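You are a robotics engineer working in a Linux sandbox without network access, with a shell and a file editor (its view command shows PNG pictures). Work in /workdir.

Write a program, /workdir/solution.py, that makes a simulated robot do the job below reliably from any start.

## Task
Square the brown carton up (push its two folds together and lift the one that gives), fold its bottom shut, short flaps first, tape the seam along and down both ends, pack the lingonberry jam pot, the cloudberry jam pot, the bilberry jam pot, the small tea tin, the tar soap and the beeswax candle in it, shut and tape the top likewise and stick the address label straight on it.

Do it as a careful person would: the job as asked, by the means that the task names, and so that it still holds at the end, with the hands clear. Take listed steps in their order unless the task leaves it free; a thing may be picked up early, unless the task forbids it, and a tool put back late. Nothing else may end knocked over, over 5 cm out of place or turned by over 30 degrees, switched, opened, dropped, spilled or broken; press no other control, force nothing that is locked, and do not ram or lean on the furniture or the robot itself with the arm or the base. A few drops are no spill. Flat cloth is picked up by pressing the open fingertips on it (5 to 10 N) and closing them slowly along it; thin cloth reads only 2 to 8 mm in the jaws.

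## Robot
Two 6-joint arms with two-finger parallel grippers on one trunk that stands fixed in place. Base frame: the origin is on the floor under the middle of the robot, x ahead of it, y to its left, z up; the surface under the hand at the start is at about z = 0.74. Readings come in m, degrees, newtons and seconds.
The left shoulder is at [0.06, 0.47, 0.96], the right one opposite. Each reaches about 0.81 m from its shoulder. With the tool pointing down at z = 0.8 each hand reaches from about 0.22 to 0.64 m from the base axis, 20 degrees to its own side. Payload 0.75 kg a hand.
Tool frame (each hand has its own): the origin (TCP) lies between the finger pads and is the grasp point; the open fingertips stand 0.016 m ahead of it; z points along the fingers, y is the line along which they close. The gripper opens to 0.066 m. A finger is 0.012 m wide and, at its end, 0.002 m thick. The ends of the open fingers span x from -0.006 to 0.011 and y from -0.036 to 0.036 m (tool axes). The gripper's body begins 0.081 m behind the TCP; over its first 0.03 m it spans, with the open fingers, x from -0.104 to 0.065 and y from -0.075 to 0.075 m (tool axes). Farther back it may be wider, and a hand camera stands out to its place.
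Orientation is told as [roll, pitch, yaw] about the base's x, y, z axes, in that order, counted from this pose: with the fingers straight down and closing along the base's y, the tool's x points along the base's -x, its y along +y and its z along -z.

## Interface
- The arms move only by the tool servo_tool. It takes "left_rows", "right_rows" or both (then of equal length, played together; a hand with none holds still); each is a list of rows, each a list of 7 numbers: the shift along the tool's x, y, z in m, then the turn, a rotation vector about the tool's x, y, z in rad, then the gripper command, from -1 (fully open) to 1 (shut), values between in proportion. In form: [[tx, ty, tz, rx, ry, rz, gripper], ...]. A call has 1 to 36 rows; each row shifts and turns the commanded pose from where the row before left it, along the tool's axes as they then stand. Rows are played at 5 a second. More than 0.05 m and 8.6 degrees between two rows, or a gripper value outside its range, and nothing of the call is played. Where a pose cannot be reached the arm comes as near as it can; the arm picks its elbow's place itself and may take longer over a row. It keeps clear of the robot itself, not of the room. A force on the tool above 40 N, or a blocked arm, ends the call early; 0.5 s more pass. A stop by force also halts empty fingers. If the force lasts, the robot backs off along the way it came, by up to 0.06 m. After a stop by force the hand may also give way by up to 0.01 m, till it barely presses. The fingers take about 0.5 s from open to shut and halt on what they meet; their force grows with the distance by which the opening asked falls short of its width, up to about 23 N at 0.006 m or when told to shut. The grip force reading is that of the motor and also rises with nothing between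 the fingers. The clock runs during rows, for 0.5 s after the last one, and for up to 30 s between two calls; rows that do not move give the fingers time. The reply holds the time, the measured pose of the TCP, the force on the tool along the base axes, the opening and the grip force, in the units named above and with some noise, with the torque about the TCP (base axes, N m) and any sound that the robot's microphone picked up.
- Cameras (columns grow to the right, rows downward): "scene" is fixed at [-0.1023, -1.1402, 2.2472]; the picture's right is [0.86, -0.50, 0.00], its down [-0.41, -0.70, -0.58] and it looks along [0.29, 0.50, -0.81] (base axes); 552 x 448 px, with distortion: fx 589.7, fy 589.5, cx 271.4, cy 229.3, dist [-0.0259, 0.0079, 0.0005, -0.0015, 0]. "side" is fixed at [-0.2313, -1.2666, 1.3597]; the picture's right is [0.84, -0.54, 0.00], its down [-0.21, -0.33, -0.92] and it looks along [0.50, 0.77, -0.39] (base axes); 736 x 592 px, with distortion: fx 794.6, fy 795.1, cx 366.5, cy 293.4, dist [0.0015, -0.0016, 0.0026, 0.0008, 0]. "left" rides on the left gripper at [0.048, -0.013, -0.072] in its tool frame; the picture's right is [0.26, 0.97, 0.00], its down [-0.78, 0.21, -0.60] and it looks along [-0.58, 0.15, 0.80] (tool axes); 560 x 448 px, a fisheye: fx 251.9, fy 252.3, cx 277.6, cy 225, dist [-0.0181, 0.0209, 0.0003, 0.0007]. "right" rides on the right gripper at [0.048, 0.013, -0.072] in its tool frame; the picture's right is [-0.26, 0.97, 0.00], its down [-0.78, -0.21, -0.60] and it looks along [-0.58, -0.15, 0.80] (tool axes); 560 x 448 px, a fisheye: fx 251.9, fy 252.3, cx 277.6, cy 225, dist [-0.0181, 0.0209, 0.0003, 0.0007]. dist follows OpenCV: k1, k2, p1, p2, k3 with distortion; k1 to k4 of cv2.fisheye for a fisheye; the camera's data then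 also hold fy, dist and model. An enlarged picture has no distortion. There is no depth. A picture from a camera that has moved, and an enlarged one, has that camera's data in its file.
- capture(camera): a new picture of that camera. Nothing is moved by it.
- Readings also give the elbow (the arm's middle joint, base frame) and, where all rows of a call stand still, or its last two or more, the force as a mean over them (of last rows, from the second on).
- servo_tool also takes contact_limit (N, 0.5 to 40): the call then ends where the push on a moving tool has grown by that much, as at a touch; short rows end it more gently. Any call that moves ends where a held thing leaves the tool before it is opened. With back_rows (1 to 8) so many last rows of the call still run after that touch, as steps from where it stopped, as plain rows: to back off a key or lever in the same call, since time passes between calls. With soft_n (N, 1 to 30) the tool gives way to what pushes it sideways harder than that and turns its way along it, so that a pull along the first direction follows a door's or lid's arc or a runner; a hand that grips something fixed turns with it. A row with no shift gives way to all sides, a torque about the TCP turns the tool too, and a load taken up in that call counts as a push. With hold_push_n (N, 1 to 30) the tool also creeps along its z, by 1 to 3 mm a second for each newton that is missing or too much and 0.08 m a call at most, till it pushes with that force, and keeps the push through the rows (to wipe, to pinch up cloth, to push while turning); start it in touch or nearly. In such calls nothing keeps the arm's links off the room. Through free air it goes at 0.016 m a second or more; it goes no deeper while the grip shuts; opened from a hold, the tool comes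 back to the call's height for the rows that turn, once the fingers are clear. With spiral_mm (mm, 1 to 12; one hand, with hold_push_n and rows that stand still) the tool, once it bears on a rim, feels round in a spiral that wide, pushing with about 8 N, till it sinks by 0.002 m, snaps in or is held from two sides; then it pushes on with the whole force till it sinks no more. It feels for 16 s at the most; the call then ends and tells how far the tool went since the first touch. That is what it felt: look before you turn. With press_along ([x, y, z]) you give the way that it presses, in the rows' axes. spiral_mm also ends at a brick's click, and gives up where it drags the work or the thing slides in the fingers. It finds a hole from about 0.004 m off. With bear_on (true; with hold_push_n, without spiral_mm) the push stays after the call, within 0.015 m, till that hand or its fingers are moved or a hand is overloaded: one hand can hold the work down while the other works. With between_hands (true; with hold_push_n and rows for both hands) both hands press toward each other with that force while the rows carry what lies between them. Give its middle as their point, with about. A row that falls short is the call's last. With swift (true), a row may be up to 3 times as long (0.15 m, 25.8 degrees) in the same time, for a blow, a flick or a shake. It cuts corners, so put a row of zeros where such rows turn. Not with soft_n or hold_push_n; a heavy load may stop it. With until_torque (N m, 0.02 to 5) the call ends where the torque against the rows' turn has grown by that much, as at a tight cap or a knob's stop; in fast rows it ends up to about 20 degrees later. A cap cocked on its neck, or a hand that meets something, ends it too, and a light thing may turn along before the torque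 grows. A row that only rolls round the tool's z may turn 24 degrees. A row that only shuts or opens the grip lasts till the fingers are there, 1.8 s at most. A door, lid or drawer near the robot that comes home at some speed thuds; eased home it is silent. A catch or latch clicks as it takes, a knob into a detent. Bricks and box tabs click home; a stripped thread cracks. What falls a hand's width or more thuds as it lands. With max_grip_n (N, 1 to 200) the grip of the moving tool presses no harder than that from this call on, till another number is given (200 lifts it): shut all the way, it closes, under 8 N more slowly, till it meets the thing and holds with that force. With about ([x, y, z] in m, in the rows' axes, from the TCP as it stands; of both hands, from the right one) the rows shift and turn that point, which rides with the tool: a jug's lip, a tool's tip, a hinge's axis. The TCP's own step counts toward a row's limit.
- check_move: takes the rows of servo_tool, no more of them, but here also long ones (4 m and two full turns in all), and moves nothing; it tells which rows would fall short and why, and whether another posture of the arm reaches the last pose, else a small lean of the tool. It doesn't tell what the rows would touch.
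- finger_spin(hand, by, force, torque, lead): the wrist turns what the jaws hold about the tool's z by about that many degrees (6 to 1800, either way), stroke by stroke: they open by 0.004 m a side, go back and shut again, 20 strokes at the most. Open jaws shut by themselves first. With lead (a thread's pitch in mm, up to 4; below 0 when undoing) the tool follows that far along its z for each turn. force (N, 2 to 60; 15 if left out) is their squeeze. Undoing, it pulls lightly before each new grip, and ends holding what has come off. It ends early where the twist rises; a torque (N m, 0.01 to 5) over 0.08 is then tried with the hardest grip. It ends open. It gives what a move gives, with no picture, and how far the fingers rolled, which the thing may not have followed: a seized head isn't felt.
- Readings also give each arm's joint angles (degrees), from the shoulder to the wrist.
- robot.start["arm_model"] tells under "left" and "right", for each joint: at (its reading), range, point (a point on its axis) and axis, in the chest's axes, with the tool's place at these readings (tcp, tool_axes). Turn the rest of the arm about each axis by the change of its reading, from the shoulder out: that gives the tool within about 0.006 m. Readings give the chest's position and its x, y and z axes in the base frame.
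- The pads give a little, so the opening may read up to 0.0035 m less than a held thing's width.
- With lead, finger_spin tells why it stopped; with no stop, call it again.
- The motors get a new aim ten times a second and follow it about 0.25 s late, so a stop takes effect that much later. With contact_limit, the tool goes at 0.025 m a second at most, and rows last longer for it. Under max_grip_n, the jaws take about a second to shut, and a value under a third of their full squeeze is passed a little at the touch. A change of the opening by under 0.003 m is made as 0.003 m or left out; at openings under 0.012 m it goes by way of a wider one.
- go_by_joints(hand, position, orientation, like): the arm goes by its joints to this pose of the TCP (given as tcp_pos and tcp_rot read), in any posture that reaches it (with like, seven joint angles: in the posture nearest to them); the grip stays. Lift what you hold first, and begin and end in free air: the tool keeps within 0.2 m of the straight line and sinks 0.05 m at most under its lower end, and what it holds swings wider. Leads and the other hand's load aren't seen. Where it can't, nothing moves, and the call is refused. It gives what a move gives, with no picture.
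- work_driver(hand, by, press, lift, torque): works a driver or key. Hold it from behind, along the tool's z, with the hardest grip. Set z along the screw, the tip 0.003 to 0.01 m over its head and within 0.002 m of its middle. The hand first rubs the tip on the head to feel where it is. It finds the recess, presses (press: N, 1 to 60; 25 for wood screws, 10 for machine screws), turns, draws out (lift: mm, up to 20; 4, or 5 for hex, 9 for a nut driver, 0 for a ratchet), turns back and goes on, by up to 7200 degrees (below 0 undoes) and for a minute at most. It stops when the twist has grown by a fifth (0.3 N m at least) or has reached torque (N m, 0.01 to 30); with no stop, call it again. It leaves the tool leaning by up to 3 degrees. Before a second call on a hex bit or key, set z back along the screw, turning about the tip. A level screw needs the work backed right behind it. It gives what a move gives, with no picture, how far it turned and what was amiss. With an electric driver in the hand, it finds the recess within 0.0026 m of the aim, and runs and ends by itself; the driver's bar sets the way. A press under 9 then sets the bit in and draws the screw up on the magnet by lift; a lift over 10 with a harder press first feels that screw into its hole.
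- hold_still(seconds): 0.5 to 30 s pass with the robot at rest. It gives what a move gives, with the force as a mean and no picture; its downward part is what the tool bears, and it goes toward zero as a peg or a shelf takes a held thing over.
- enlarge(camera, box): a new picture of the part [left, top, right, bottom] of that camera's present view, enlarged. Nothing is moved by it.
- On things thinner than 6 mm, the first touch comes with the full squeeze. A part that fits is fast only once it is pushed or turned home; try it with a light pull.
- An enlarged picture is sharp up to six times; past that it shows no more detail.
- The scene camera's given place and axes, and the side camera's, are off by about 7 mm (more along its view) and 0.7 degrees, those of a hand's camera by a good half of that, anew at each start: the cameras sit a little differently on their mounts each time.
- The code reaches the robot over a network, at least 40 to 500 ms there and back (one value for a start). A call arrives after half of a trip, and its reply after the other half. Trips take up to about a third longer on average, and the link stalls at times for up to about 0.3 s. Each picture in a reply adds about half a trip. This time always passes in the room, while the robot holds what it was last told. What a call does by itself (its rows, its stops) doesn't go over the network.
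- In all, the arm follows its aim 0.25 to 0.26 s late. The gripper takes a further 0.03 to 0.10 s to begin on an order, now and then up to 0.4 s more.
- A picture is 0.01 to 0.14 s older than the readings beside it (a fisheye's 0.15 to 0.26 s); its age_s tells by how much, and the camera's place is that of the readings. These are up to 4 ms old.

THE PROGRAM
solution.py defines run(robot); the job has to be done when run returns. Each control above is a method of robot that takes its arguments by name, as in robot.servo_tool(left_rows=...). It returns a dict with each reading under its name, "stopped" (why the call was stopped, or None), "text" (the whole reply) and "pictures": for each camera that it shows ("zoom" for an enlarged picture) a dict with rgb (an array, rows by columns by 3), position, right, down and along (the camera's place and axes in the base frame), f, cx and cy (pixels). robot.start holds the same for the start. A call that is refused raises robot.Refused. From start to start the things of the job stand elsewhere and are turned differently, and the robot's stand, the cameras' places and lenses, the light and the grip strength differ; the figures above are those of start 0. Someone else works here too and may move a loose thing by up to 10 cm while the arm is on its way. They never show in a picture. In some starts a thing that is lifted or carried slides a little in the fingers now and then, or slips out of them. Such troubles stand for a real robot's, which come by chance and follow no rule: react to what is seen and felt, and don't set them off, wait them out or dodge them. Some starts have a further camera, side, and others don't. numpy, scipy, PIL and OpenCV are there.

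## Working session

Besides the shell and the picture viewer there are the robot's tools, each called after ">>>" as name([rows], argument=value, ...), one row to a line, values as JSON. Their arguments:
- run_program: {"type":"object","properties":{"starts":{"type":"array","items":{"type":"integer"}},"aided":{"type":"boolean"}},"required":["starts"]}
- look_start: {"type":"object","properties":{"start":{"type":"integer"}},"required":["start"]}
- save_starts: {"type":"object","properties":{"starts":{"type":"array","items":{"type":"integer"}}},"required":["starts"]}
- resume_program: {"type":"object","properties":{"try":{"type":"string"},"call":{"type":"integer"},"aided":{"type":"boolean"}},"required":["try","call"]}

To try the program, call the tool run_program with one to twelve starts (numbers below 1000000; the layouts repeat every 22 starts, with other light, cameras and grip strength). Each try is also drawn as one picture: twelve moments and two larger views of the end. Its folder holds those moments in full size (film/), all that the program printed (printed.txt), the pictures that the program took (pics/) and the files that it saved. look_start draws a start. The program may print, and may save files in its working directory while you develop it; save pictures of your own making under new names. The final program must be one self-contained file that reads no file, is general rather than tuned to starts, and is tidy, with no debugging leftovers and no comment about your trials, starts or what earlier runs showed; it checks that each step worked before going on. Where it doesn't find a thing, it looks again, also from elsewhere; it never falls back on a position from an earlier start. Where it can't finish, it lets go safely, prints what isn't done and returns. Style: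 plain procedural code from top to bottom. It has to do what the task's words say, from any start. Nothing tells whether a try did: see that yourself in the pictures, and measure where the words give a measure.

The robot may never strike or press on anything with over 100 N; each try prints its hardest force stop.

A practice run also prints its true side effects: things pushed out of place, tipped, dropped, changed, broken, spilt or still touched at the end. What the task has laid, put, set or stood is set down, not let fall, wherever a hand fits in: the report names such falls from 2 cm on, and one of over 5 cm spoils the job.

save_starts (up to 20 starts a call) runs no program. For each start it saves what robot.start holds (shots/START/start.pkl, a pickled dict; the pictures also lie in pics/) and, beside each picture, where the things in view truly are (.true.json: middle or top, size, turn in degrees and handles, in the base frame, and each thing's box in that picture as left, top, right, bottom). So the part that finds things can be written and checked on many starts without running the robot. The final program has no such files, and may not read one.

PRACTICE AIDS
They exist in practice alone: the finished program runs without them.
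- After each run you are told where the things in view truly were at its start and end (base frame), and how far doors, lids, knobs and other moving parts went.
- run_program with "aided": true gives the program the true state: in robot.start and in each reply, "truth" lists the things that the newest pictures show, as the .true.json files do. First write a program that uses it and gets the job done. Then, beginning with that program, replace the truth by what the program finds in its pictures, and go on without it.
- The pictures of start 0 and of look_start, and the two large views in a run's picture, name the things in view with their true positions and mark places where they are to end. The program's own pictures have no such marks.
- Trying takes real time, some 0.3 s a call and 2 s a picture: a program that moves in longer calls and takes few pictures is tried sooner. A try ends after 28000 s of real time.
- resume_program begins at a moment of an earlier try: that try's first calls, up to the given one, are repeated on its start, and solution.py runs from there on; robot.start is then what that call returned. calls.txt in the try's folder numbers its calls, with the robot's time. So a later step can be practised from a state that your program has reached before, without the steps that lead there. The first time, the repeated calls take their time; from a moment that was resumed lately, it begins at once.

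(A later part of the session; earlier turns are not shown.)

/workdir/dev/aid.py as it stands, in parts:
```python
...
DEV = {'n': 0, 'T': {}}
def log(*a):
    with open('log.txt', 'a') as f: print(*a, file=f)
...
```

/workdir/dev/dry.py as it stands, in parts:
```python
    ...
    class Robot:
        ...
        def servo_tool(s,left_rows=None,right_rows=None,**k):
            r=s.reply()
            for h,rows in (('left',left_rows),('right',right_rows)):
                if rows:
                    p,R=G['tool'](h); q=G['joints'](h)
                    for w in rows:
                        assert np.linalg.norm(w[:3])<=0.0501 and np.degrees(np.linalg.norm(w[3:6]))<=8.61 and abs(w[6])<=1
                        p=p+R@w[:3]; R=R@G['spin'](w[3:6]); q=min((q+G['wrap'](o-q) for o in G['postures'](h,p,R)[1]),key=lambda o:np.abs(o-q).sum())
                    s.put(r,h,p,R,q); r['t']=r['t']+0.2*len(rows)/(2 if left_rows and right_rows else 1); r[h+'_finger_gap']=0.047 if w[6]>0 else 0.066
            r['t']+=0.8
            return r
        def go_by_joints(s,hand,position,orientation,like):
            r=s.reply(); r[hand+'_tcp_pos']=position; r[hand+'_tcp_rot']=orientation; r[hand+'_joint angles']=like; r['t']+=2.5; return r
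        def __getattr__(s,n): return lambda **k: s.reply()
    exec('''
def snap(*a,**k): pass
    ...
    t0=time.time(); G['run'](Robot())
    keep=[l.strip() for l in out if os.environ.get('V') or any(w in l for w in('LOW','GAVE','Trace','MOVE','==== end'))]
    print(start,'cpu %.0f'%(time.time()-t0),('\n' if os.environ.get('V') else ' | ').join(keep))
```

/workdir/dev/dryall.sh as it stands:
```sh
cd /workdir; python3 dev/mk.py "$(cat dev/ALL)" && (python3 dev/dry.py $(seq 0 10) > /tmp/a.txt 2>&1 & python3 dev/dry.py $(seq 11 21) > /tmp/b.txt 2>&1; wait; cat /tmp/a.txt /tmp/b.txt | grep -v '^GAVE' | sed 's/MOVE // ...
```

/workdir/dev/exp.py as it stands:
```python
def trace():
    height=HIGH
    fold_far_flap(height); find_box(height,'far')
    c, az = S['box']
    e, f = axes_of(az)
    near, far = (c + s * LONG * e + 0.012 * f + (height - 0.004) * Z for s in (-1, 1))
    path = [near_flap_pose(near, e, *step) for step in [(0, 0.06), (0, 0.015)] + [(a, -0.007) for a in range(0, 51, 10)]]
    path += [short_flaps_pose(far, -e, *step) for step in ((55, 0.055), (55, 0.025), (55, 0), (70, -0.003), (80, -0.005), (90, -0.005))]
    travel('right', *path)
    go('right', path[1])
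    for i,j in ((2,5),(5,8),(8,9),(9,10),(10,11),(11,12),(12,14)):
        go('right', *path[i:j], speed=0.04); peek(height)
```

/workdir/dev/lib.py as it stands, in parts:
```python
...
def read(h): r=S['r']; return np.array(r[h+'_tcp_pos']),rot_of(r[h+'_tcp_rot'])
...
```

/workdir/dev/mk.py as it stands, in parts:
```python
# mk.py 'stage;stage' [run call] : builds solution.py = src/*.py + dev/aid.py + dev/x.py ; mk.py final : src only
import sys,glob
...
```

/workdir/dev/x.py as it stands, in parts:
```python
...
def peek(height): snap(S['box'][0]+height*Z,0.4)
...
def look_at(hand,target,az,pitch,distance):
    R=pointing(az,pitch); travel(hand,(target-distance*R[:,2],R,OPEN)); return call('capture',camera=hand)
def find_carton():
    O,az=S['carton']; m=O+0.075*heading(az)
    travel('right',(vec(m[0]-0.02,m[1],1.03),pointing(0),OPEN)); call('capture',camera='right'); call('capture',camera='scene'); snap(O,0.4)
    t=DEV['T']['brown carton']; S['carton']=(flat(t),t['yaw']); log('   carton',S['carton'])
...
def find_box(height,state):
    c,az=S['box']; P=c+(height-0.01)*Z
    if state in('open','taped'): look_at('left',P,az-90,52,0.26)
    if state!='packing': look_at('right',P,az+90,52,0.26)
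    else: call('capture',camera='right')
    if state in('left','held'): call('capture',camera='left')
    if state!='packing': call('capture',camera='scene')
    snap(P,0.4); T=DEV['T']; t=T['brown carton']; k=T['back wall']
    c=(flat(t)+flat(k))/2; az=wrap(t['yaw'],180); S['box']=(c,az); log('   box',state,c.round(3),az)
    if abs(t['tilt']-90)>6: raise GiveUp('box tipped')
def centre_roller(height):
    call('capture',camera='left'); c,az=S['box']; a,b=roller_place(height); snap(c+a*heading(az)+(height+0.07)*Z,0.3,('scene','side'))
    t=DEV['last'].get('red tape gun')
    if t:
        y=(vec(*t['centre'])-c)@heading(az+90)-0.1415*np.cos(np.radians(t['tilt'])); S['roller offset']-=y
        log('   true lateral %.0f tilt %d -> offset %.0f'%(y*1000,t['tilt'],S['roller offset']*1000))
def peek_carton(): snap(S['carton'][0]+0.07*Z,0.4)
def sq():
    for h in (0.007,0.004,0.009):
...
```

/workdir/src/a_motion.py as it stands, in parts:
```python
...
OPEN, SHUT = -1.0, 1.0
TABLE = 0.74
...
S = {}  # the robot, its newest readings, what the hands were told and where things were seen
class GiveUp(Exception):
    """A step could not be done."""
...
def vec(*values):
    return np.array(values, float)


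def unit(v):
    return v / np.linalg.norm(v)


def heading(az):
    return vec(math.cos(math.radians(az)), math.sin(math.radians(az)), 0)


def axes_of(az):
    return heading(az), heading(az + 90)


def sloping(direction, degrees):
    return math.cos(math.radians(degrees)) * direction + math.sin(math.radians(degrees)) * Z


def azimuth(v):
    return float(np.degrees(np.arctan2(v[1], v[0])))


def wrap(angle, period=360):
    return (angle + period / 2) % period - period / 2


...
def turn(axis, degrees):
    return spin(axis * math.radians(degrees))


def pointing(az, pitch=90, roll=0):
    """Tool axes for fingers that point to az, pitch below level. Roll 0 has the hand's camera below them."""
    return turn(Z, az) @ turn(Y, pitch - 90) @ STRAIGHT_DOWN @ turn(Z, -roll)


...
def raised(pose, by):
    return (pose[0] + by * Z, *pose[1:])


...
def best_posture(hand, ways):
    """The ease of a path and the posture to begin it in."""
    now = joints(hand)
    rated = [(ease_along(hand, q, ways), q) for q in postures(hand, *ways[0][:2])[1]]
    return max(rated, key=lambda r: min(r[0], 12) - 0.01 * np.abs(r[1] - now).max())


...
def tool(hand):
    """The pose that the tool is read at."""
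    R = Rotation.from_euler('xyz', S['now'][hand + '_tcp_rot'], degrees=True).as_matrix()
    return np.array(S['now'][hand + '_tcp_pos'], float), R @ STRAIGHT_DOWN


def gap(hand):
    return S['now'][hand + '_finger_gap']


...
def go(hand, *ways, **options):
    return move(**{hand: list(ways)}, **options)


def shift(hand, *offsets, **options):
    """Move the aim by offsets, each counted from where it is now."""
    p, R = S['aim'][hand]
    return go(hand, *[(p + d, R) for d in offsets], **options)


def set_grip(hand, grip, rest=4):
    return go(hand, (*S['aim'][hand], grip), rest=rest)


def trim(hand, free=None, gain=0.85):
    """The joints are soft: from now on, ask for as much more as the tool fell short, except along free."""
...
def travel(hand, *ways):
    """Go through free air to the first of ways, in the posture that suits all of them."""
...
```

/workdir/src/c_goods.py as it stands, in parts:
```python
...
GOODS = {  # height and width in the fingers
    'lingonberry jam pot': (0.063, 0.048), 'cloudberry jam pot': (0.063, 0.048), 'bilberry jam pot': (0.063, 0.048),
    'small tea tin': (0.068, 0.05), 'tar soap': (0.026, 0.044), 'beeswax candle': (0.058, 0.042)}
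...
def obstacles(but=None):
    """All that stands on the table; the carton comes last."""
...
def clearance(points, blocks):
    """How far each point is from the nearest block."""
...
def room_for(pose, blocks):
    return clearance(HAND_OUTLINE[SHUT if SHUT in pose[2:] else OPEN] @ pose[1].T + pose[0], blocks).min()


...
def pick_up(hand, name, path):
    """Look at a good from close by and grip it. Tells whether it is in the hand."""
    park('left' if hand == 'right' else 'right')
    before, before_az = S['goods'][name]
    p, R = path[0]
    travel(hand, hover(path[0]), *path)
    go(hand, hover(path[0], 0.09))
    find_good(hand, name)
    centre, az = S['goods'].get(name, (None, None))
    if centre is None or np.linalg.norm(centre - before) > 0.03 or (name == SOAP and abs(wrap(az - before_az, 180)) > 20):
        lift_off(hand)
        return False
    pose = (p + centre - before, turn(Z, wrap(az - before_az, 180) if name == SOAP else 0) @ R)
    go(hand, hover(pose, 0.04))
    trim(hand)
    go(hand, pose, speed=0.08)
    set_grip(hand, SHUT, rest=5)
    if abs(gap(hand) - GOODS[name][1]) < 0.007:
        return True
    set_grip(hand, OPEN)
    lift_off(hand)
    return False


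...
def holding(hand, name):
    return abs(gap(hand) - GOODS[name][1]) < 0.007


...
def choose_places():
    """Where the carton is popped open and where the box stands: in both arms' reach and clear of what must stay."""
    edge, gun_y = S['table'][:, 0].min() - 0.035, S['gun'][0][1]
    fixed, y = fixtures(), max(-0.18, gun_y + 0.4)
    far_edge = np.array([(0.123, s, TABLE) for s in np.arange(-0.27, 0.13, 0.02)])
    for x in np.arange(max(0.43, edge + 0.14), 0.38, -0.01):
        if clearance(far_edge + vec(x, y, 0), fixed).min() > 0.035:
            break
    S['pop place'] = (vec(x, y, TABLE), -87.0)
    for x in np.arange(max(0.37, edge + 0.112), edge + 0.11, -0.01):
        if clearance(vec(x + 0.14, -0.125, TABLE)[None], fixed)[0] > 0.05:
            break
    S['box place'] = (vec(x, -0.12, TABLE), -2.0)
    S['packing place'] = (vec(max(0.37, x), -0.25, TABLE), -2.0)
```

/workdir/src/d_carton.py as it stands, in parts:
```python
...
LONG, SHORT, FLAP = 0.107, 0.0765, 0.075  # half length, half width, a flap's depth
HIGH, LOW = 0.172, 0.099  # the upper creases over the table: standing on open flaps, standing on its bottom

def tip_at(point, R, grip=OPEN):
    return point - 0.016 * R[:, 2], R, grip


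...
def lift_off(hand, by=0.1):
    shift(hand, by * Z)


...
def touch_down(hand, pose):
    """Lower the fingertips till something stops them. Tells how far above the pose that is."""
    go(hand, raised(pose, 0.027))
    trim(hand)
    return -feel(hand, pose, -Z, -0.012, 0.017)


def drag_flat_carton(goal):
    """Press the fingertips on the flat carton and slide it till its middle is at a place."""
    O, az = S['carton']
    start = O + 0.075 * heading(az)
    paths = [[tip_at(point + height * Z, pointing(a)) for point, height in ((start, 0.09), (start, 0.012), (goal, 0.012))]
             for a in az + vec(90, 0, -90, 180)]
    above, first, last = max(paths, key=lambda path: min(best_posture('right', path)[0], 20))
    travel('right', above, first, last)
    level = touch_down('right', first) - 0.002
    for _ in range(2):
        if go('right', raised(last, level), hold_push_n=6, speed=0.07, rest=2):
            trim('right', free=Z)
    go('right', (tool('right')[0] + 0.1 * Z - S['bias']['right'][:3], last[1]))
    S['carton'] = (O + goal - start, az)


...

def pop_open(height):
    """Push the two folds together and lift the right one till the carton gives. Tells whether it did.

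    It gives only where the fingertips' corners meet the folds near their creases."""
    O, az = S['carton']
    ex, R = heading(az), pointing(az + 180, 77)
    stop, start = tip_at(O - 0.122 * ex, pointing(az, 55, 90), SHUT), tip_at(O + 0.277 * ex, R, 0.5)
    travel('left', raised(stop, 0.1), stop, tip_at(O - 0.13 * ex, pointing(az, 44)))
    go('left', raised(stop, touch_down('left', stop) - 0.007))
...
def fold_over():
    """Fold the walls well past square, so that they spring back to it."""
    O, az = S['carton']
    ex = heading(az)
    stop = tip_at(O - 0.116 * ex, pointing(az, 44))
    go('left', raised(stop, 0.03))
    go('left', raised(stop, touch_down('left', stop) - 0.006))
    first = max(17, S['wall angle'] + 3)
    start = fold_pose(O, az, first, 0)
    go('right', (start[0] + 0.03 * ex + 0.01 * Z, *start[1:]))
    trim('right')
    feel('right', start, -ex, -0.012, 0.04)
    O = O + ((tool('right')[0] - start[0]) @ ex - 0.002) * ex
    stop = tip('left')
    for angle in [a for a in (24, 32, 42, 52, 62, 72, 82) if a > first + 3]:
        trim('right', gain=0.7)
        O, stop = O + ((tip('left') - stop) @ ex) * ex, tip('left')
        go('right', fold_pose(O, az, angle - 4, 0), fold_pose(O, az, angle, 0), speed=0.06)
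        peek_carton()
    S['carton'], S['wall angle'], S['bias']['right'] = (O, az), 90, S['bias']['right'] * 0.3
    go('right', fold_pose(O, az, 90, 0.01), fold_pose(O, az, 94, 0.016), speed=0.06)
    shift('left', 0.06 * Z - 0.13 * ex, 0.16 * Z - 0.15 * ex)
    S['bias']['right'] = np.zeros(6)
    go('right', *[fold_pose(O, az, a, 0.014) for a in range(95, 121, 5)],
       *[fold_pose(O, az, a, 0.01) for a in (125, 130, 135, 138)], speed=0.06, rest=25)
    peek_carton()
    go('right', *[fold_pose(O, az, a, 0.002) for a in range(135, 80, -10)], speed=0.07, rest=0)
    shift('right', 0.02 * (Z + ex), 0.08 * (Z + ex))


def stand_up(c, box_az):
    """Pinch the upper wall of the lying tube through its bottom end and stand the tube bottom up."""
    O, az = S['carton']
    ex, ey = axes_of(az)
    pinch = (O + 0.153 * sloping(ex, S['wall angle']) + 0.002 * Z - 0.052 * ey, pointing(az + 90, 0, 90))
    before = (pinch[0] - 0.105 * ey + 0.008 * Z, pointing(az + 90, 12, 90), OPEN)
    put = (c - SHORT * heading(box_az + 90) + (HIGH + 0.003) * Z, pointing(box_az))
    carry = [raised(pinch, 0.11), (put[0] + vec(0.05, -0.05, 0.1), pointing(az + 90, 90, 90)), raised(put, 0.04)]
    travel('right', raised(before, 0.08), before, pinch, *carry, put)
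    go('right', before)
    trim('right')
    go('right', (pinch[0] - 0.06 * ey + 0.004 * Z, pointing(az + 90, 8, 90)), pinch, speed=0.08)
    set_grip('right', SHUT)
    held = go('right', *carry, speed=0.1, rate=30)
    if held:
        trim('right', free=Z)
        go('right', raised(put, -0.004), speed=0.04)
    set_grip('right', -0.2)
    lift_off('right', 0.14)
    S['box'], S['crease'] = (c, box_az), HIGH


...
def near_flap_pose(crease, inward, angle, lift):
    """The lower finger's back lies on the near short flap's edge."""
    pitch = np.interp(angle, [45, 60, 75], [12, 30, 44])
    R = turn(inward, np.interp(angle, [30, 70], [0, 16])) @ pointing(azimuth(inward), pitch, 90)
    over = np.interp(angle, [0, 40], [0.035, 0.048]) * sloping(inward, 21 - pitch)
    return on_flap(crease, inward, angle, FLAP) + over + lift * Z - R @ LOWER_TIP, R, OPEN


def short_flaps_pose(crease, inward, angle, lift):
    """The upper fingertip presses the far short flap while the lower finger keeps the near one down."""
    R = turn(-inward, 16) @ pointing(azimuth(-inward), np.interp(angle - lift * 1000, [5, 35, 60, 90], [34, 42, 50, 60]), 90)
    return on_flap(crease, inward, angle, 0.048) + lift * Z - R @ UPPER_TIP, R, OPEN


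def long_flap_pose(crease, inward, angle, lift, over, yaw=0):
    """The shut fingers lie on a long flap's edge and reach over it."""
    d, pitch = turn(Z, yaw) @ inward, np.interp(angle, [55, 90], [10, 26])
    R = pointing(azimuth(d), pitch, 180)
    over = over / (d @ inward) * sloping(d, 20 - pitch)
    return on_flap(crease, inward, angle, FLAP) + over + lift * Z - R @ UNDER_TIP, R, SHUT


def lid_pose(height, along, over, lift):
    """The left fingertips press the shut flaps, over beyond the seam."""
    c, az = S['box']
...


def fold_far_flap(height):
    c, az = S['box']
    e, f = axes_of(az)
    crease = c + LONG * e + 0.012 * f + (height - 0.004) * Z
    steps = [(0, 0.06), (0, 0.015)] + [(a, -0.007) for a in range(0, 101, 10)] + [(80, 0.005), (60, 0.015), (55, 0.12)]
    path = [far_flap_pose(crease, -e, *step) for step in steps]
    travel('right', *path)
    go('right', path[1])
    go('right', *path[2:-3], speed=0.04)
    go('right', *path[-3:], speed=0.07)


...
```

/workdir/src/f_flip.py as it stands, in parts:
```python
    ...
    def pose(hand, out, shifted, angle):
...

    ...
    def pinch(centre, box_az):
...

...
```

View /workdir/v/a.png

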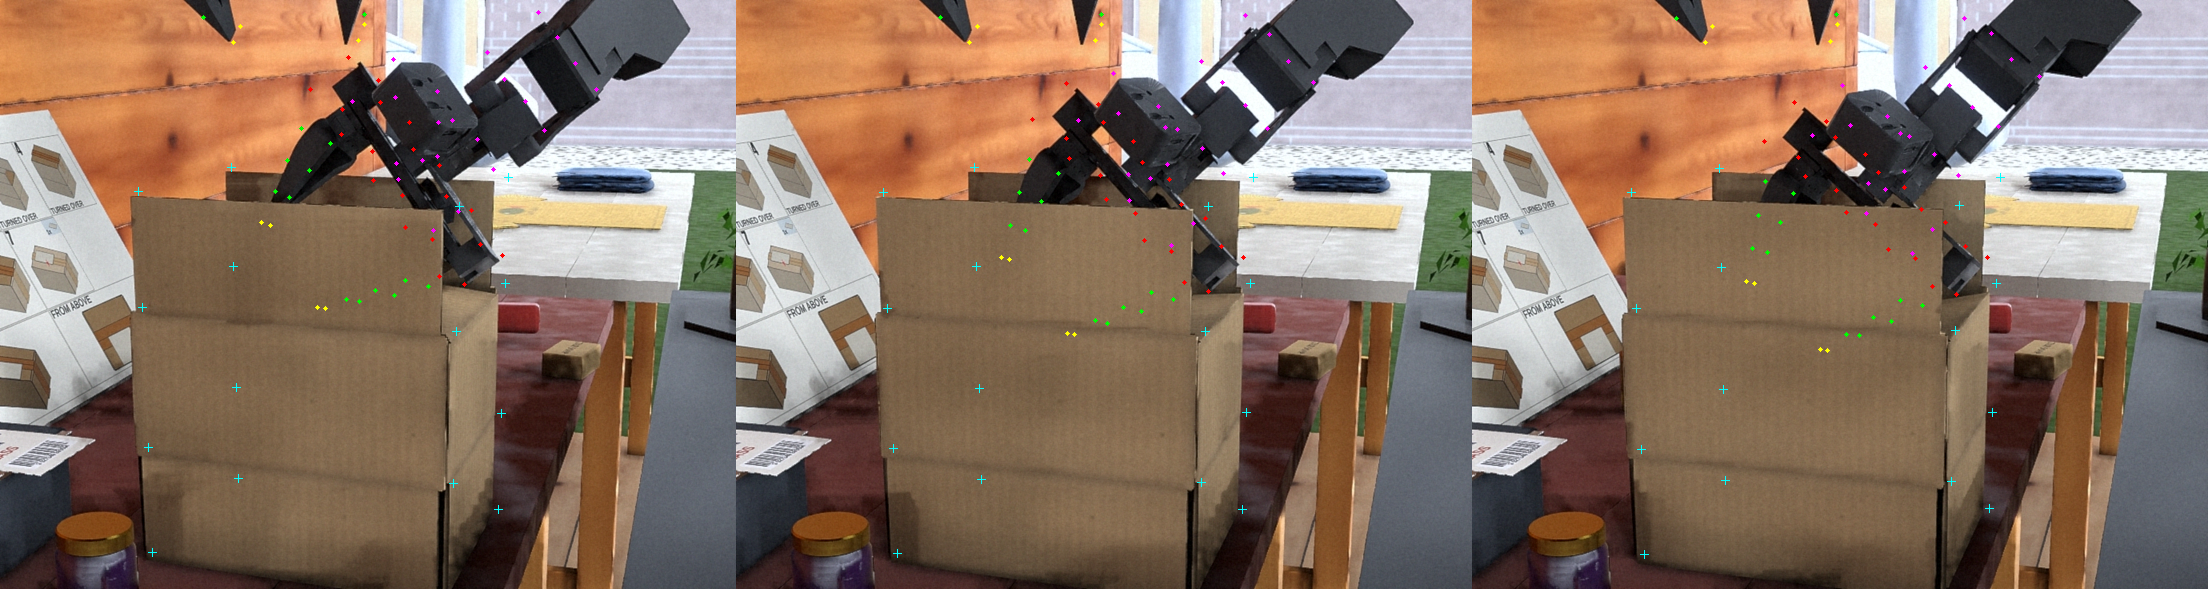

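```bash
cd /workdir && python3 - <<'E'
p='src/d_carton.py'; s=open(p).read()
old=s[s.index("def drag_flat_carton(goal):"):s.index("def pop_open(height):")]
new='''def edge_pushes():
    """Straight pushes with both open fingertips on an edge of the flat carton: their start, way and end, and the
    shift and turn that they give it, all in the carton's own axes."""
    for side, (depth, half) in zip((0, 90, 180, 270), 2 * [(0.187, 0.123), (0.128, 0.182)]):
        for offset in np.linspace(0.06 - half, half - 0.06, 5):
            for skew in (-20, -10, 0, 10, 20):
                way, across = axes_of(side + 180 + skew)
                start = depth * heading(side) + offset * heading(side + 90) - (0.016 + 0.0007 * abs(skew)) * way
                middle, az = 0 * Z, 0.0
                for length in np.arange(0.02, 0.29, 0.005):
                    for point in (start + length * way + 0.036 * s * across for s in (-1, 1)):
                        out, along = axes_of(side + az)
                        into, arm = max(0, depth - (point - middle) @ out), (point - middle) @ along
                        middle = middle - out * into * GYRATION ** 2 / (GYRATION ** 2 + arm ** 2)
                        az += math.degrees(into * arm / (GYRATION ** 2 + arm ** 2))
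                    if abs((start + length * way - middle) @ along) > half - 0.04:
                        break
                    yield start, side + 180 + skew, start + length * way, middle, az


def flat_outline(middle, az):
    ring = [(s, t) for s in np.linspace(-1, 1, 13) for t in np.linspace(-1, 1, 9) if max(abs(s), abs(t)) == 1]
    return middle + np.array(ring) * (0.182, 0.123) @ np.array(axes_of(az))


def misplacement(middle, az):
    P, pop_az = S['pop place']
    d = middle - 0.075 * heading(az) - P
    return math.sqrt(2.5 * d[0] ** 2 + d[1] ** 2 + (0.0035 * wrap(az - pop_az)) ** 2)


def best_push():
    """The hand's path for the push that brings the flat carton nearest to where it is popped open."""
    O, az = S['carton']
    middle, T, blocks = O + 0.075 * heading(az), turn(Z, az), obstacles()[:-1]
    least = min(0.012, clearance(flat_outline(middle, az), blocks).min() - 0.002)
    rated = [(misplacement(middle + T @ by, az + swing) + 0.05 * np.linalg.norm(end - start), start, way, end, by, swing)
             for start, way, end, by, swing in edge_pushes()]
    for cost, start, way, end, by, swing in sorted(rated, key=lambda push: push[0]):
        if cost > misplacement(middle, az):
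            return None
        if min(clearance(flat_outline(middle + s * T @ by, az + s * swing), blocks).min() for s in (0.5, 1)) < least:
            continue
        for pitch, flip in ((90, 0), (90, 180), (75, 0), (75, 180), (62, 0), (62, 180)):
            R = pointing(az + way + flip, pitch)
            path = [tip_at(middle + T @ point, R) for point in (start + 0.1 * Z, start, end)]
            if min(room_for(pose, blocks) for pose in path) > 0.012 and best_posture('right', path)[0] > 1:
                return path, (middle + T @ by - 0.075 * heading(az + swing), az + swing)
    return None


def place_carton():
    """Push the flat carton to where both hands reach its folds."""
    for _ in range(10):
        find_carton()
        O, az = S['carton']
        miss = misplacement(O + 0.075 * heading(az), az)
        push = best_push() if miss > 0.024 else None
        if push is None:
            break
        (above, first, last), S['carton'] = push
        travel('right', above, first, last)
        level = touch_down('right', first) + 0.004
        go('right', raised(first, level + 0.015), raised(first, level), speed=0.08)
        for _ in range(2):
            if go('right', raised(last, level), speed=0.07):
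                trim('right')
        go('right', (last[0] + 0.015 * unit(first[0] - last[0]) + 0.02 * Z, last[1]), raised(last, 0.12))
    if miss > 0.05:
        raise GiveUp('the carton could not be brought within reach')


'''
s=s.replace(old,new)
s=s.replace("HIGH, LOW = 0.172, 0.099","GYRATION = 0.115  # the flat carton's mean radius, for its friction on the table\nHIGH, LOW = 0.172, 0.099")
s=s.replace("shift('left', 0.06 * Z - 0.13 * ex, 0.16 * Z - 0.15 * ex)","shift('left', 0.05 * Z - 0.03 * ex, 0.13 * Z - 0.09 * ex, 0.18 * Z - 0.16 * ex)")
old=s[s.index("    pinch = (O + 0.153"):s.index("    held = go('right', *carry")]
new='''    pinch = (O + 0.153 * sloping(ex, S['wall angle']) + 0.007 * Z - 0.052 * ey, pointing(az + 90, 13, 90))
    before = (pinch[0] - 0.105 * ey + 0.006 * Z, pointing(az + 90, 15, 90), OPEN)
    put = (c - SHORT * heading(box_az + 90) + (HIGH + 0.003) * Z, pointing(box_az))
    carry = [raised(pinch, 0.11), (put[0] + vec(0.05, -0.05, 0.1), pointing(az + 90, 90, 90)), raised(put, 0.04)]
    travel('right', raised(before, 0.08), before, pinch, *carry, put)
    go('right', before)
    trim('right')
    go('right', pinch, speed=0.08)
    go('right', (*raised(pinch, 0.012), SHUT), speed=0.02, rest=3)
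'''
s=s.replace(old,new)
old=s[s.index("def fold_far_flap(height):"):]
new='''def short_crease(height, end):
    c, az = S['box']
    e, f = axes_of(az)
    return c + end * LONG * e + 0.012 * f + (height - 0.004) * Z, -end * e


def crease_short_flap(height, end):
    """Fold a short flap right in, so that it springs back only half way."""
    steps = [(0, 0.06), (0, 0.015)] + [(a, np.interp(a, [30, 60], [-0.013, -0.007])) for a in range(0, 101, 10)]
    steps += [(80, 0.005), (60, 0.02), (55, 0.12)]
    path = [(far_flap_pose if end > 0 else near_flap_pose)(*short_crease(height, end), *step) for step in steps]
    travel('right', *path)
    go('right', path[1])
    go('right', *path[2:-3], speed=0.04)
    go('right', *path[-3:], speed=0.08)


def left_flap_path(height):
    c, az = S['box']
    e, f = axes_of(az)
    steps = [(0, 0.06), (0, 0.015)] + [(a, -0.007) for a in (0, 10, 20, 30, 35, 45, 55, 65, 75, 85, 90)]
    return [long_flap_pose(c + SHORT * f + np.interp(a, [40, 85], [0.075, -0.06]) * e + height * Z, -f, a, lift, 0.017,
                           np.interp(a, [45, 90], [2, 10])) for a, lift in steps]


def begin_left_flap(height):
    """The right hand holds both short flaps down till the left long flap leans over them."""
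    f, long_path = heading(S['box'][1] + 90), left_flap_path(height)
    travel('left', (long_path[0][0] + 0.08 * f, *long_path[0][1:]), *long_path)
    steps = ((55, 0.12), (55, 0.07), (55, 0.025), (55, 0), (70, -0.003), (80, -0.005), (90, -0.005))
    path = [short_flaps_pose(*short_crease(height, 1), *step) for step in steps]
    travel('right', *path)
    go('right', path[1])
    trim('right')
    go('right', *path[2:], speed=0.04)
    peek(height)
    go('left', *long_path[:2])
    go('left', *long_path[2:7], speed=0.03)
    shift('right', 0.05 * Z - 0.008 * f, speed=0.05, rest=0)
    shift('right', 0.1 * Z - 0.025 * f, 0.15 * Z - 0.145 * f, rest=0)


def fold_long_flaps(height):
    """Fold the left flap the rest of the way, then the right one, and hand both over to the left fingertips."""
    go('left', *left_flap_path(height)[7:], lid_pose(height, -0.06, -0.025, -0.012), speed=0.05)
    find_box(height, 'left')
    c, az = S['box']
    e, f = axes_of(az)
    crease = c - SHORT * f + 0.06 * e + height * Z
    steps = [(0, 0.06), (0, 0.015)] + [(a, -0.007) for a in range(0, 91, 10)]
    path = [long_flap_pose(crease, f, *step, 0.025) for step in steps]
    travel('right', (path[0][0] - 0.04 * f, *path[0][1:]), *path)
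    go('right', *path[:2])
    go('right', *path[2:], speed=0.04)
    peek(height)
    go('left', lid_pose(height, -0.06, -0.025, 0.035), lid_pose(height, -0.065, 0.02, 0.035), lid_pose(height, -0.065, 0.02, 0.015))
    go('left', lid_pose(height, -0.065, 0.02, -0.015), speed=0.04)
    shift('right', 0.06 * Z, 0.12 * Z - 0.1 * f)


def shut_flaps(height):
    for _ in range(8):
        flaps = S['flaps']
        if min(flaps['far'], flaps['near']) < 42:
            crease_short_flap(height, 1 if flaps['far'] < 42 else -1)
            find_box(height, 'far')
            continue
        begin_left_flap(height)
        find_box(height, 'left')
        if S['flaps']['left'] > 21:
            fold_long_flaps(height)
            find_box(height, 'held')
            if min(S['flaps'].values()) > 78:
                return
        shift('left', 0.1 * Z, 0.14 * Z + 0.08 * heading(S['box'][1] + 90))
        find_box(height, 'open')
    raise GiveUp('the flaps could not be shut')
'''
s=s.replace(old,new)
s=s.replace("""    pitch = np.interp(angle, [45, 60, 75], [12, 30, 44])
    R = turn(inward, np.interp(angle, [30, 70], [0, 16])) @ pointing(azimuth(inward), pitch, 90)
    over = np.interp(angle, [0, 40], [0.035, 0.048]) * sloping(inward, 21 - pitch)
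""","""    pitch = np.interp(angle, [45, 75, 100], [13, 30, 42])
    R = turn(inward, np.interp(angle, [30, 70], [0, 16])) @ pointing(azimuth(inward), pitch, 90)
    over = 0.032 * sloping(inward, 22 - pitch)
""")
open(p,'w').write(s)

p='src/c_goods.py'; s=open(p).read()
s=s.replace("""    far_edge = np.array([(0.123, s, TABLE) for s in np.arange(-0.27, 0.13, 0.02)])
    for x in np.arange(max(0.43, edge + 0.14), 0.38, -0.01):
        if clearance(far_edge + vec(x, y, 0), fixed).min() > 0.035:
            break
""","""    far_edge = np.array([(0.123, s, TABLE) for s in np.arange(-0.27, 0.23, 0.02)])
    for x in np.arange(np.clip(S['carton'][0][0], edge + 0.12, 0.42), 0.305, -0.005):
        if clearance(far_edge + vec(x, y, 0), fixed).min() > 0.025:
            break
""")
s=s.replace("""    go(hand, pose, speed=0.08)
    set_grip(hand, SHUT, rest=5)
    if abs(gap(hand) - GOODS[name][1]) < 0.007:
        return True
    set_grip(hand, OPEN)
    lift_off(hand)
""","""    if go(hand, pose, speed=0.08) and tool(hand)[0][2] < pose[0][2] + 0.009:
        set_grip(hand, SHUT, rest=5)
        if holding(hand, name):
            return True
        set_grip(hand, OPEN)
    lift_off(hand)
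""")
open(p,'w').write(s)

p='dev/x.py'; s=open(p).read()
s=s.replace("    if abs(t['tilt']-90)>6","""    side='bottom' if height==HIGH else 'top'; names=dict(zip(('far','near','left','right'),('left','right','front','back') if height==HIGH else ('left','right','back','front')))
    S['flaps']={k:T.get(f'{n} {side} flap',{'now':0})['now'] for k,n in names.items()}; log('   flaps',S['flaps'])
    if abs(t['tilt']-90)>6""")
open(p,'w').write(s)

p='dev/dry.py'; s=open(p).read()
s=s.replace("""key=lambda o:np.abs(o-q).sum())
""","""key=lambda o:np.abs(o-q).sum())
                        if 'goods' in S and S['goods']:
                            names=[n for n in S['goods'] if n!=G['DEV'].get('good')]
                            for n,b in [(n,[G['good_block'](n)]) for n in names]+[('fix',G['fixtures']()[2:])]+([] if G['DEV']['stage']=='tape_seam' else [('gun',G['fixtures']()[:2])]):
                                d=G['room_for']((p,R,1.0 if w[6]>0 else -1.0),b)
                                if d<(0.008 if G['DEV'].get('good') else 0.02 if n in('fix','gun') else 0.03):
                                    key=(n[:5],h[0],[f.name for f in __import__('traceback').extract_stack() if f.name not in('go','shift','set_grip','move','call','servo_tool','feel','touch_down','lift_off')][-1]); near[key]=min(near.get(key,1),d)
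""")
s=s.replace("out=[]\n","out=[]; near={}\n")
s=s.replace("""    if state!='packing': look_at('right',P,az+90,52,0.26)
""","""    if state!='packing': look_at('right',P,az+90,52,0.26)
    if state in('open','taped'): S['flaps']=dict(far=0,near=0,left=0,right=0)
    if state=='far': S['flaps']['far' if S['flaps']['far']==0 else 'near']=55
    if state=='left': S['flaps']['left']=35
    if state=='held': S['flaps']=dict(far=90,near=90,left=90,right=90)
_pu=pick_up
def pick_up(h,n,p): DEV['good']=n; return _pu(h,n,p)
_pc=place_carton
def place_carton(): DEV['good']=None; _pc()
_sf=shut_flaps
def shut_flaps(h): DEV['good']=None; _sf(h)
_bp=best_push
def best_push():
    r=_bp(); log('PUSH',r and (r[1][0][:2].round(2),round(r[1][1]))); return r
""")
s=s.replace("'MOVE','==== end'","'MOVE','PUSH','==== end'")
s=s.replace("    print(start,'cpu","    keep+=['NEAR %s %s %s %.0f'%(*k,1000*d) for k,d in near.items()]\n    print(start,'cpu")
open(p,'w').write(s)
E
echo "" > dev/exp.py
cat dev/dryall.sh; bash dev/dryall.sh 2>&1 | sed -E 's/MOVE [a-z ]+\[[^]]*\] \[[^]]*\] \| //g; s/GAVE WAY True 0.007 \| //; s/====  shut_flaps\(LOW\)[^|]*\|//; s/====  tape_seam\(LOW\)[^|]*\|//; s/array//g; s/ +/ /g; s/0\./\./g' | cut -c1-520
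```

```text
cd /workdir; python3 dev/mk.py "$(cat dev/ALL)" && (python3 dev/dry.py $(seq 0 10) > /tmp/a.txt 2>&1 & python3 dev/dry.py $(seq 11 21) > /tmp/b.txt 2>&1; wait; cat /tmp/a.txt /tmp/b.txt | grep -v '^GAVE' | sed 's/MOVE //g; s/  */ /g; s/0\././g; s/\[ /[/g; s/LOW EASE/E/g; s/==== end//; s/ [0-9:]*$//'| cut -c1-700)
0 cpu 5 tar s [.33 .11] [.35 .16] | cloud [.44 .08] [.29 -.55] | lingo [.49 -.04] [.46 -.83] | beesw [.39 -.05] [.28 -.82] | bilbe [.55 -.18] [.35 -.89] | small [.43 -.2 ] [.28 -.64] | PUSH (([.39, -.41]), -91) | PUSH None | GAVE UP the carton could not be brought within reach | 101 t193 21:13:39 | NEAR fix r place_carton -1
1 cpu 2 tar s [.36 .08] [.63 -.37] | bilbe [.49 .05] [.63 -.46] | beesw [.44 -.02] [.63 -.56] | small [.41 -.1 ] [.29 -.58] | lingo [.5 -.12] [.45 -.8 ] | PUSH (([.43, -.17]), -82) | PUSH (([.4 , -.17]), -86) | GAVE WAY True .007 | E -0 left back_off:422 | cloud [.36 .16] [.36 -.01] | ==== shut_flaps(LOW) 428 t831 21:13:41 | ==== tape_seam(LOW) 470 t924 21:13:41 | 526 t1049 21:13:41 | NEAR beesw r place_carton 21 | NEAR gun r place_carton 12 | NEAR bilbe r place_carton 18 | NEAR tar s r place_carton 29 | NEAR cloud
2 cpu 5 beesw [.42 .08] [.52 .16] | small [.3 .04] [.55 -.69] | bilbe [.38 -.03] [.38 -.74] | cloud [.34 -.11] [.24 -.75] | lingo [.54 -.13] [.49 -.78] | PUSH (([.35, -.28]), -21) | PUSH (([.34, -.26]), -29) | PUSH (([.36, -.23]), -39) | PUSH (([.35, -.2 ]), -49) | PUSH (([.34, -.2 ]), -67) | PUSH (([.32, -.2 ]), -88) | PUSH (([.31, -.18]), -86) | GAVE WAY True .007 | E (travel) -1 right turn_over:1064 | E -1 right both:1056 | E -1 right both:1056 | E -0 right both:1056 | tar s [.4 .16] [.35 -.02] | beesw [.52 .16]
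3 cpu 3 beesw [.29 .02] [.63 -.37] | cloud [.37 -. ] [.29 -.58] | bilbe [.46 -.09] [.63 -.46] | small [.3 -.12] [.3 -.8] | PUSH (([.41, -.17]), -77) | PUSH (([.4 , -.18]), -87) | GAVE WAY True .007 | lingo [.49 .16] [.36 -.01] | ==== shut_flaps(LOW) 419 t812 21:13:49 | ==== tape_seam(LOW) 461 t905 21:13:49 | 517 t1029 21:13:49 | NEAR gun r place_carton 8 | NEAR bilbe r place_carton 30 | NEAR tar s r place_carton 10 | NEAR beesw r place_carton 16 | NEAR fix r stand_up
4 cpu 3 tar s [.31 .09] [.25 -.59] | lingo [.43 .05] [.25 -.71] | beesw [.42 -.06] [.5 -.75] | PUSH (([.33, -.23]), -96) | PUSH (([.33, -.18]), -89) | GAVE WAY True .007 | cloud [.34 .16] [.35 -. ] | bilbe [.48 .16] [.35 -. ] | small [.44 .28] [.35 -. ] | ==== shut_flaps(LOW) 434 t837 21:13:52 | ==== tape_seam(LOW) 476 t929 21:13:52 | 532 t1051 21:13:52 | NEAR fix r place_carton 14 | NEAR cloud l fold_over 19 | NEAR fix r stand_up 10 | NEAR beesw r take_gun 24 | NEAR beesw r put_gun_back 26 | NEAR cloud l both 4 | 
5 cpu 12 beesw [.27 -.02] [.25 -.6 ] | small [.36 -.08] [.25 -.73] | bilbe [.24 -.09] [.35 -.78] | lingo [.46 -.16] [.46 -.82] | tar s [.44 -.06] [.26 -.84] | PUSH (([.33, -.35]), -92) | PUSH (([.36, -.21]), -101) | PUSH (([.32, -.21]), -89) | PUSH (([.32, -.18]), -88) | GAVE WAY True .007 | cloud [.56 -.16] [.37 .03] | ==== shut_flaps(LOW) 454 t882 21:14:03 | ==== tape_seam(LOW) 496 t975 21:14:03 | 552 t1100 21:14:03 | NEAR fix r place_carton -1 | NEAR beesw r place_carton 6 | NEAR gun r place_carton 8 | NEAR smal
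6 cpu 3 beesw [.32 .1 ] [.28 -.66] | E -2 right back_off:422 | lingo [.52 .02] [.61 -.6 ] | PUSH (([.41, -.19]), -91) | PUSH (([.41, -.12]), -91) | GAVE WAY True .007 | E -5 right fold_over:749 | E -7 right fold_over:752 | cloud [.66 .25] [.36 -.02] | bilbe [.45 .33] [.36 -.02] | small [.49 .25] [.36 -.02] | tar s [.5 .16] [.36 -.02] | ==== shut_flaps(LOW) 434 t840 21:14:06 | ==== tape_seam(LOW) 476 t933 21:14:06 | 532 t1055 21:14:07 | NEAR gun r place_carton 13 | NEAR tar s l pop_open 19 | NEAR fix l pop_open 18 |
7 cpu 6 bilbe [.45 .09] [.56 -.19] | beesw [.36 -.01] [.59 -.39] | small [.27 -.02] [.59 -.49] | tar s [.35 -.15] [.59 -.6 ] | lingo [.46 -.2 ] [.26 -.76] | PUSH (([.38, -.42]), -89) | PUSH None | GAVE UP the carton could not be brought within reach | 88 t162 21:14:12 | NEAR beesw r place_carton 21 | NEAR small r place_carton
8 cpu 4 tar s [.38 . ] [.29 -.55] | small [.51 -.03] [.5 -.8] | beesw [.4 -.1] [.29 -.64] | cloud [.49 -.12] [.29 -.82] | PUSH (([.43, -.35]), -86) | PUSH (([.45, -.2 ]), -96) | PUSH (([.4, -.2]), -85) | GAVE WAY True .007 | lingo [.51 .07] [.36 -.01] | E -0 left back_off:422 | bilbe [.36 .18] [.36 -.01] | tar s [.29 -.55] [.36 -.01] | ==== shut_flaps(LOW) 454 t878 21:14:16 | ==== tape_seam(LOW) 496 t971 21:14:17 | 552 t1094 21:14:17 | NEAR beesw r place_carton 15 | NEAR gun r place_carton 11 | NEAR tar s r place_c
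9 cpu 3 beesw [.32 .12] [.62 -.5 ] | cloud [.4 .08] [.32 -.65] | tar s [.4 -.02] [.41 -.71] | PUSH (([.44, -.21]), -87) | PUSH (([.43, -.18]), -84) | PUSH (([.42, -.18]), -86) | GAVE WAY True .007 | E (travel) -3 left look_at:1203 | lingo [.61 -.05] [.35 -.01] | bilbe [.52 .24] [.35 -.01] | small [.42 .28] [.35 -.01] | ==== shut_flaps(LOW) 441 t837 21:14:19 | ==== tape_seam(LOW) 483 t929 21:14:19 | 537 t1041 21:14:19 | NEAR gun r place_carton 4 | NEAR gun r pop_open -1 | NEAR gun r fold_over 13 | NEAR fix r stand_u
10 cpu 4 beesw [.35 .09] [.3 -.65] | bilbe [.44 .07] [.4 -.67] | small [.35 -.03] [.48 -.64] | E -6 right back_off:422 | lingo [.44 -.06] [.61 -.64] | cloud [.51 -.13] [.43 -.91] | tar s [.35 -.13] [.31 -.92] | PUSH (([.46, -.3 ]), -89) | PUSH (([.42, -.16]), -76) | PUSH (([.41, -.16]), -86) | GAVE WAY True .007 | ==== shut_flaps(LOW) 444 t868 21:14:23 | ==== tape_seam(LOW) 486 t961 21:14:23 | 542 t1084 21:14:23 | NEAR bilbe r place_carton 15 | NEAR small r place_carton 8 | NEAR fix r stand_up 17 | NEAR cloud r tak
11 cpu 3 small [.45 .18] [.37 .29] | bilbe [.35 .17] [.31 .39] | cloud [.36 .08] [.64 -.42] | beesw [.45 .04] [.34 -.58] | PUSH (([.42, -.12]), -86) | GAVE WAY True .007 | E -5 right fold_over:749 | E -6 right fold_over:752 | lingo [.58 .04] [.37 -.01] | bilbe [.31 .39] [.37 -.01] | small [.37 .29] [.37 -.01] | tar s [.49 .28] [.37 -.01] | ==== shut_flaps(LOW) 439 t839 21:13:37 | ==== tape_seam(LOW) 481 t932 21:13:37 | 535 t1043 21:13:37 | NEAR gun r pop_open -4 | NEAR gun r fold_over 8 | NEAR fix r stand_up 18 | N
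12 cpu 2 bilbe [.45 .05] [.64 -.4 ] | PUSH (([.41, -.13]), -92) | GAVE WAY True .007 | E -5 right fold_over:749 | E -7 right fold_over:752 | E (travel) -6 left look_at:1203 | lingo [.54 .05] [.36 -.01] | cloud [.52 .29] [.36 -.01] | small [.65 .26] [.36 -.01] | tar s [.53 .14] [.36 -.01] | E -1 left back_off:422 | beesw [.38 .24] [.36 -.01] | ==== shut_flaps(LOW) 418 t800 21:13:39 | ==== tape_seam(LOW) 459 t892 21:13:39 | 513 t1003 21:13:39 | NEAR lingo l pop_open 11 | NEAR gun r pop_open -1 | NEAR lingo l fold_ove
13 cpu 11 cloud [.39 .06] [.63 -.37] | beesw [.32 .06] [.29 -.7 ] | lingo [.5 -.06] [.63 -.46] | E -0 right back_off:422 | tar s [.39 -.23] [.63 -.55] | small [.55 -.23] [.38 -.7 ] | PUSH (([.4 , -.18]), -78) | PUSH (([.4 , -.18]), -87) | GAVE WAY True .007 | bilbe [.5 .04] [.36 -.01] | GAVE UP no way to move the tar soap | 390 t751 21:13:50 | NEAR small r place_carton 22 | NEAR gun r place_carton 8 | NEAR cloud r place_carton 4 | NEAR lingo r place_carton 14 | NEAR bilbe l pop_open -7 | NEAR bilbe l fold_over 11 |
14 cpu 3 beesw [.39 .13] [.39 .17] | bilbe [.5 .1] [.42 .27] | cloud [.34 .02] [.34 -.67] | lingo [.46 .01] [.45 -.67] | PUSH (([.41, -.18]), -88) | PUSH (([.41, -.15]), -88) | GAVE WAY True .007 | E -0 left back_off:422 | bilbe [.42 .27] [.36 -.01] | small [.57 -. ] [.36 -.01] | tar s [.55 .27] [.36 -.01] | beesw [.39 .17] [.36 -.01] | ==== shut_flaps(LOW) 454 t869 21:13:53 | ==== tape_seam(LOW) 496 t962 21:13:53 | 552 t1087 21:13:53 | NEAR gun r place_carton 16 | NEAR gun r pop_open 2 | NEAR beesw l pop_open 26 |
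15 cpu 4 lingo [.34 .1 ] [.57 .14] | tar s [.53 .02] [.54 .04] | beesw [.34 -. ] [.33 -.7 ] | bilbe [.47 -.1 ] [.33 -.61] | cloud [.35 -.2 ] [.38 -.94] | small [.3 -.28] [.45 -.89] | PUSH (([.43, -.18]), -85) | GAVE WAY True .007 | E (travel) -5 left look_at:1203 | lingo [.57 .14] [.36 -.01] | tar s [.54 .04] [.36 -.01] | ==== shut_flaps(LOW) 438 t860 21:13:57 | ==== tape_seam(LOW) 480 t953 21:13:57 | 536 t1075 21:13:57 | NEAR gun r place_carton 10 | NEAR tar s l pop_open 30 | NEAR tar s l fold_over 22 | NEAR fix r
16 cpu 3 tar s [.43 .11] [.31 .25] | beesw [.51 .08] [.35 -.71] | small [.39 -.1 ] [.46 -.75] | PUSH (([.45, -.16]), -69) | PUSH (([.42, -.17]), -86) | GAVE WAY True .007 | lingo [.64 -.07] [.37 -. ] | cloud [.55 .18] [.37 -. ] | bilbe [.41 .24] [.37 -. ] | tar s [.31 .25] [.37 -. ] | ==== shut_flaps(LOW) 446 t863 21:14:00 | ==== tape_seam(LOW) 488 t956 21:14:00 | 544 t1081 21:14:00 | NEAR gun r place_carton 14 | NEAR fix r stand_up 18 | NEAR beesw r take_gun 27 | NEAR beesw r put_gun_back
17 cpu 3 tar s [.46 .04] [.53 .23] | small [.27 . ] [.57 -.42] | lingo [.37 -. ] [.59 -.31] | PUSH (([.36, -.23]), -91) | PUSH (([.36, -.18]), -89) | GAVE WAY True .007 | cloud [.55 -.06] [.36 -.01] | bilbe [.42 .15] [.36 -.01] | tar s [.53 .23] [.36 -.01] | E -2 left back_off:422 | beesw [.43 .24] [.36 -.01] | ==== shut_flaps(LOW) 444 t849 21:14:02 | ==== tape_seam(LOW) 486 t941 21:14:02 | 542 t1066 21:14:02 | NEAR lingo r place_carton 21 | NEAR gun r pop_open -1 | NEAR fix r stand_up 13 | NEAR bilbe l both 4 | NE
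18 cpu 2 beesw [.33 .11] [.46 -.65] | small [.45 .03] [.59 -.64] | cloud [.56 .02] [.35 -.67] | PUSH (([.42, -.13]), -88) | GAVE WAY True .007 | E -4 right fold_over:749 | E -5 right fold_over:752 | E (travel) -6 left look_at:1203 | lingo [.42 .29] [.36 -.01] | bilbe [.46 .16] [.36 -.01] | GAVE UP no way to move the tar soap | 366 t713 21:14:04 | NEAR bilbe l pop_open -2 | NEAR tar s l pop_open 30 | NEAR gun r pop_open 8 | NEAR bilbe l fold_over -0 | NEAR tar s l fold_over 26 | NEAR fix r stand_up 18 | NEAR beesw r
19 cpu 3 cloud [.3 .09] [.25 -.54] | small [.45 .03] [.25 -.72] | tar s [.27 -. ] [.25 -.63] | bilbe [.36 -.07] [.36 -.78] | lingo [.48 -.13] [.46 -.82] | PUSH (([.39, -.26]), -118) | PUSH (([.34, -.25]), -101) | PUSH (([.34, -.18]), -94) | PUSH (([.37, -.18]), -93) | GAVE WAY True .007 | beesw [.58 .1 ] [.36 -.01] | ==== shut_flaps(LOW) 458 t894 21:14:08 | ==== tape_seam(LOW) 500 t986 21:14:08 | 556 t1111 21:14:08 | NEAR fix r place_carton 1 | NEAR cloud r place_carton 18 | NEAR cloud r pop_open 21 | NEAR fix r st
20 cpu 3 lingo [.33 .11] [.33 .19] | cloud [.42 .06] [.57 -.36] | small [.3 .03] [.54 -.47] | beesw [.44 -.05] [.6 -.26] | PUSH (([.34, -.21]), -96) | PUSH (([.33, -.18]), -90) | GAVE WAY True .007 | lingo [.33 .19] [.36 -. ] | bilbe [.55 .12] [.36 -. ] | tar s [.43 .15] [.36 -. ] | ==== shut_flaps(LOW) 445 t850 21:14:10 | ==== tape_seam(LOW) 487 t943 21:14:11 | 543 t1067 21:14:11 | NEAR beesw r place_carton 10 | NEAR cloud r place_carton 13 | NEAR fix r stand_up 10 | NEAR lingo l both 28 | NEAR tar s l both -4
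21 cpu 3 small [.34 .14] [.34 .16] | cloud [.31 -.02] [.63 -.36] | tar s [.44 -.04] [.63 -.45] | beesw [.47 -.12] [.28 -.74] | lingo [.55 -.15] [.61 -.62] | PUSH (([.44, -.22]), -87) | PUSH (([.38, -.22]), -92) | PUSH (([.38, -.18]), -88) | GAVE WAY True .007 | bilbe [.51 .09] [.36 -. ] | small [.34 .16] [.36 -. ] | ==== shut_flaps(LOW) 456 t868 21:14:13 | ==== tape_seam(LOW) 498 t961 21:14:13 | 554 t1086 21:14:13 | NEAR gun r place_carton 14 | NEAR lingo r place_carton 23 | NEAR tar s r place_carton 22 | NEAR clou
```

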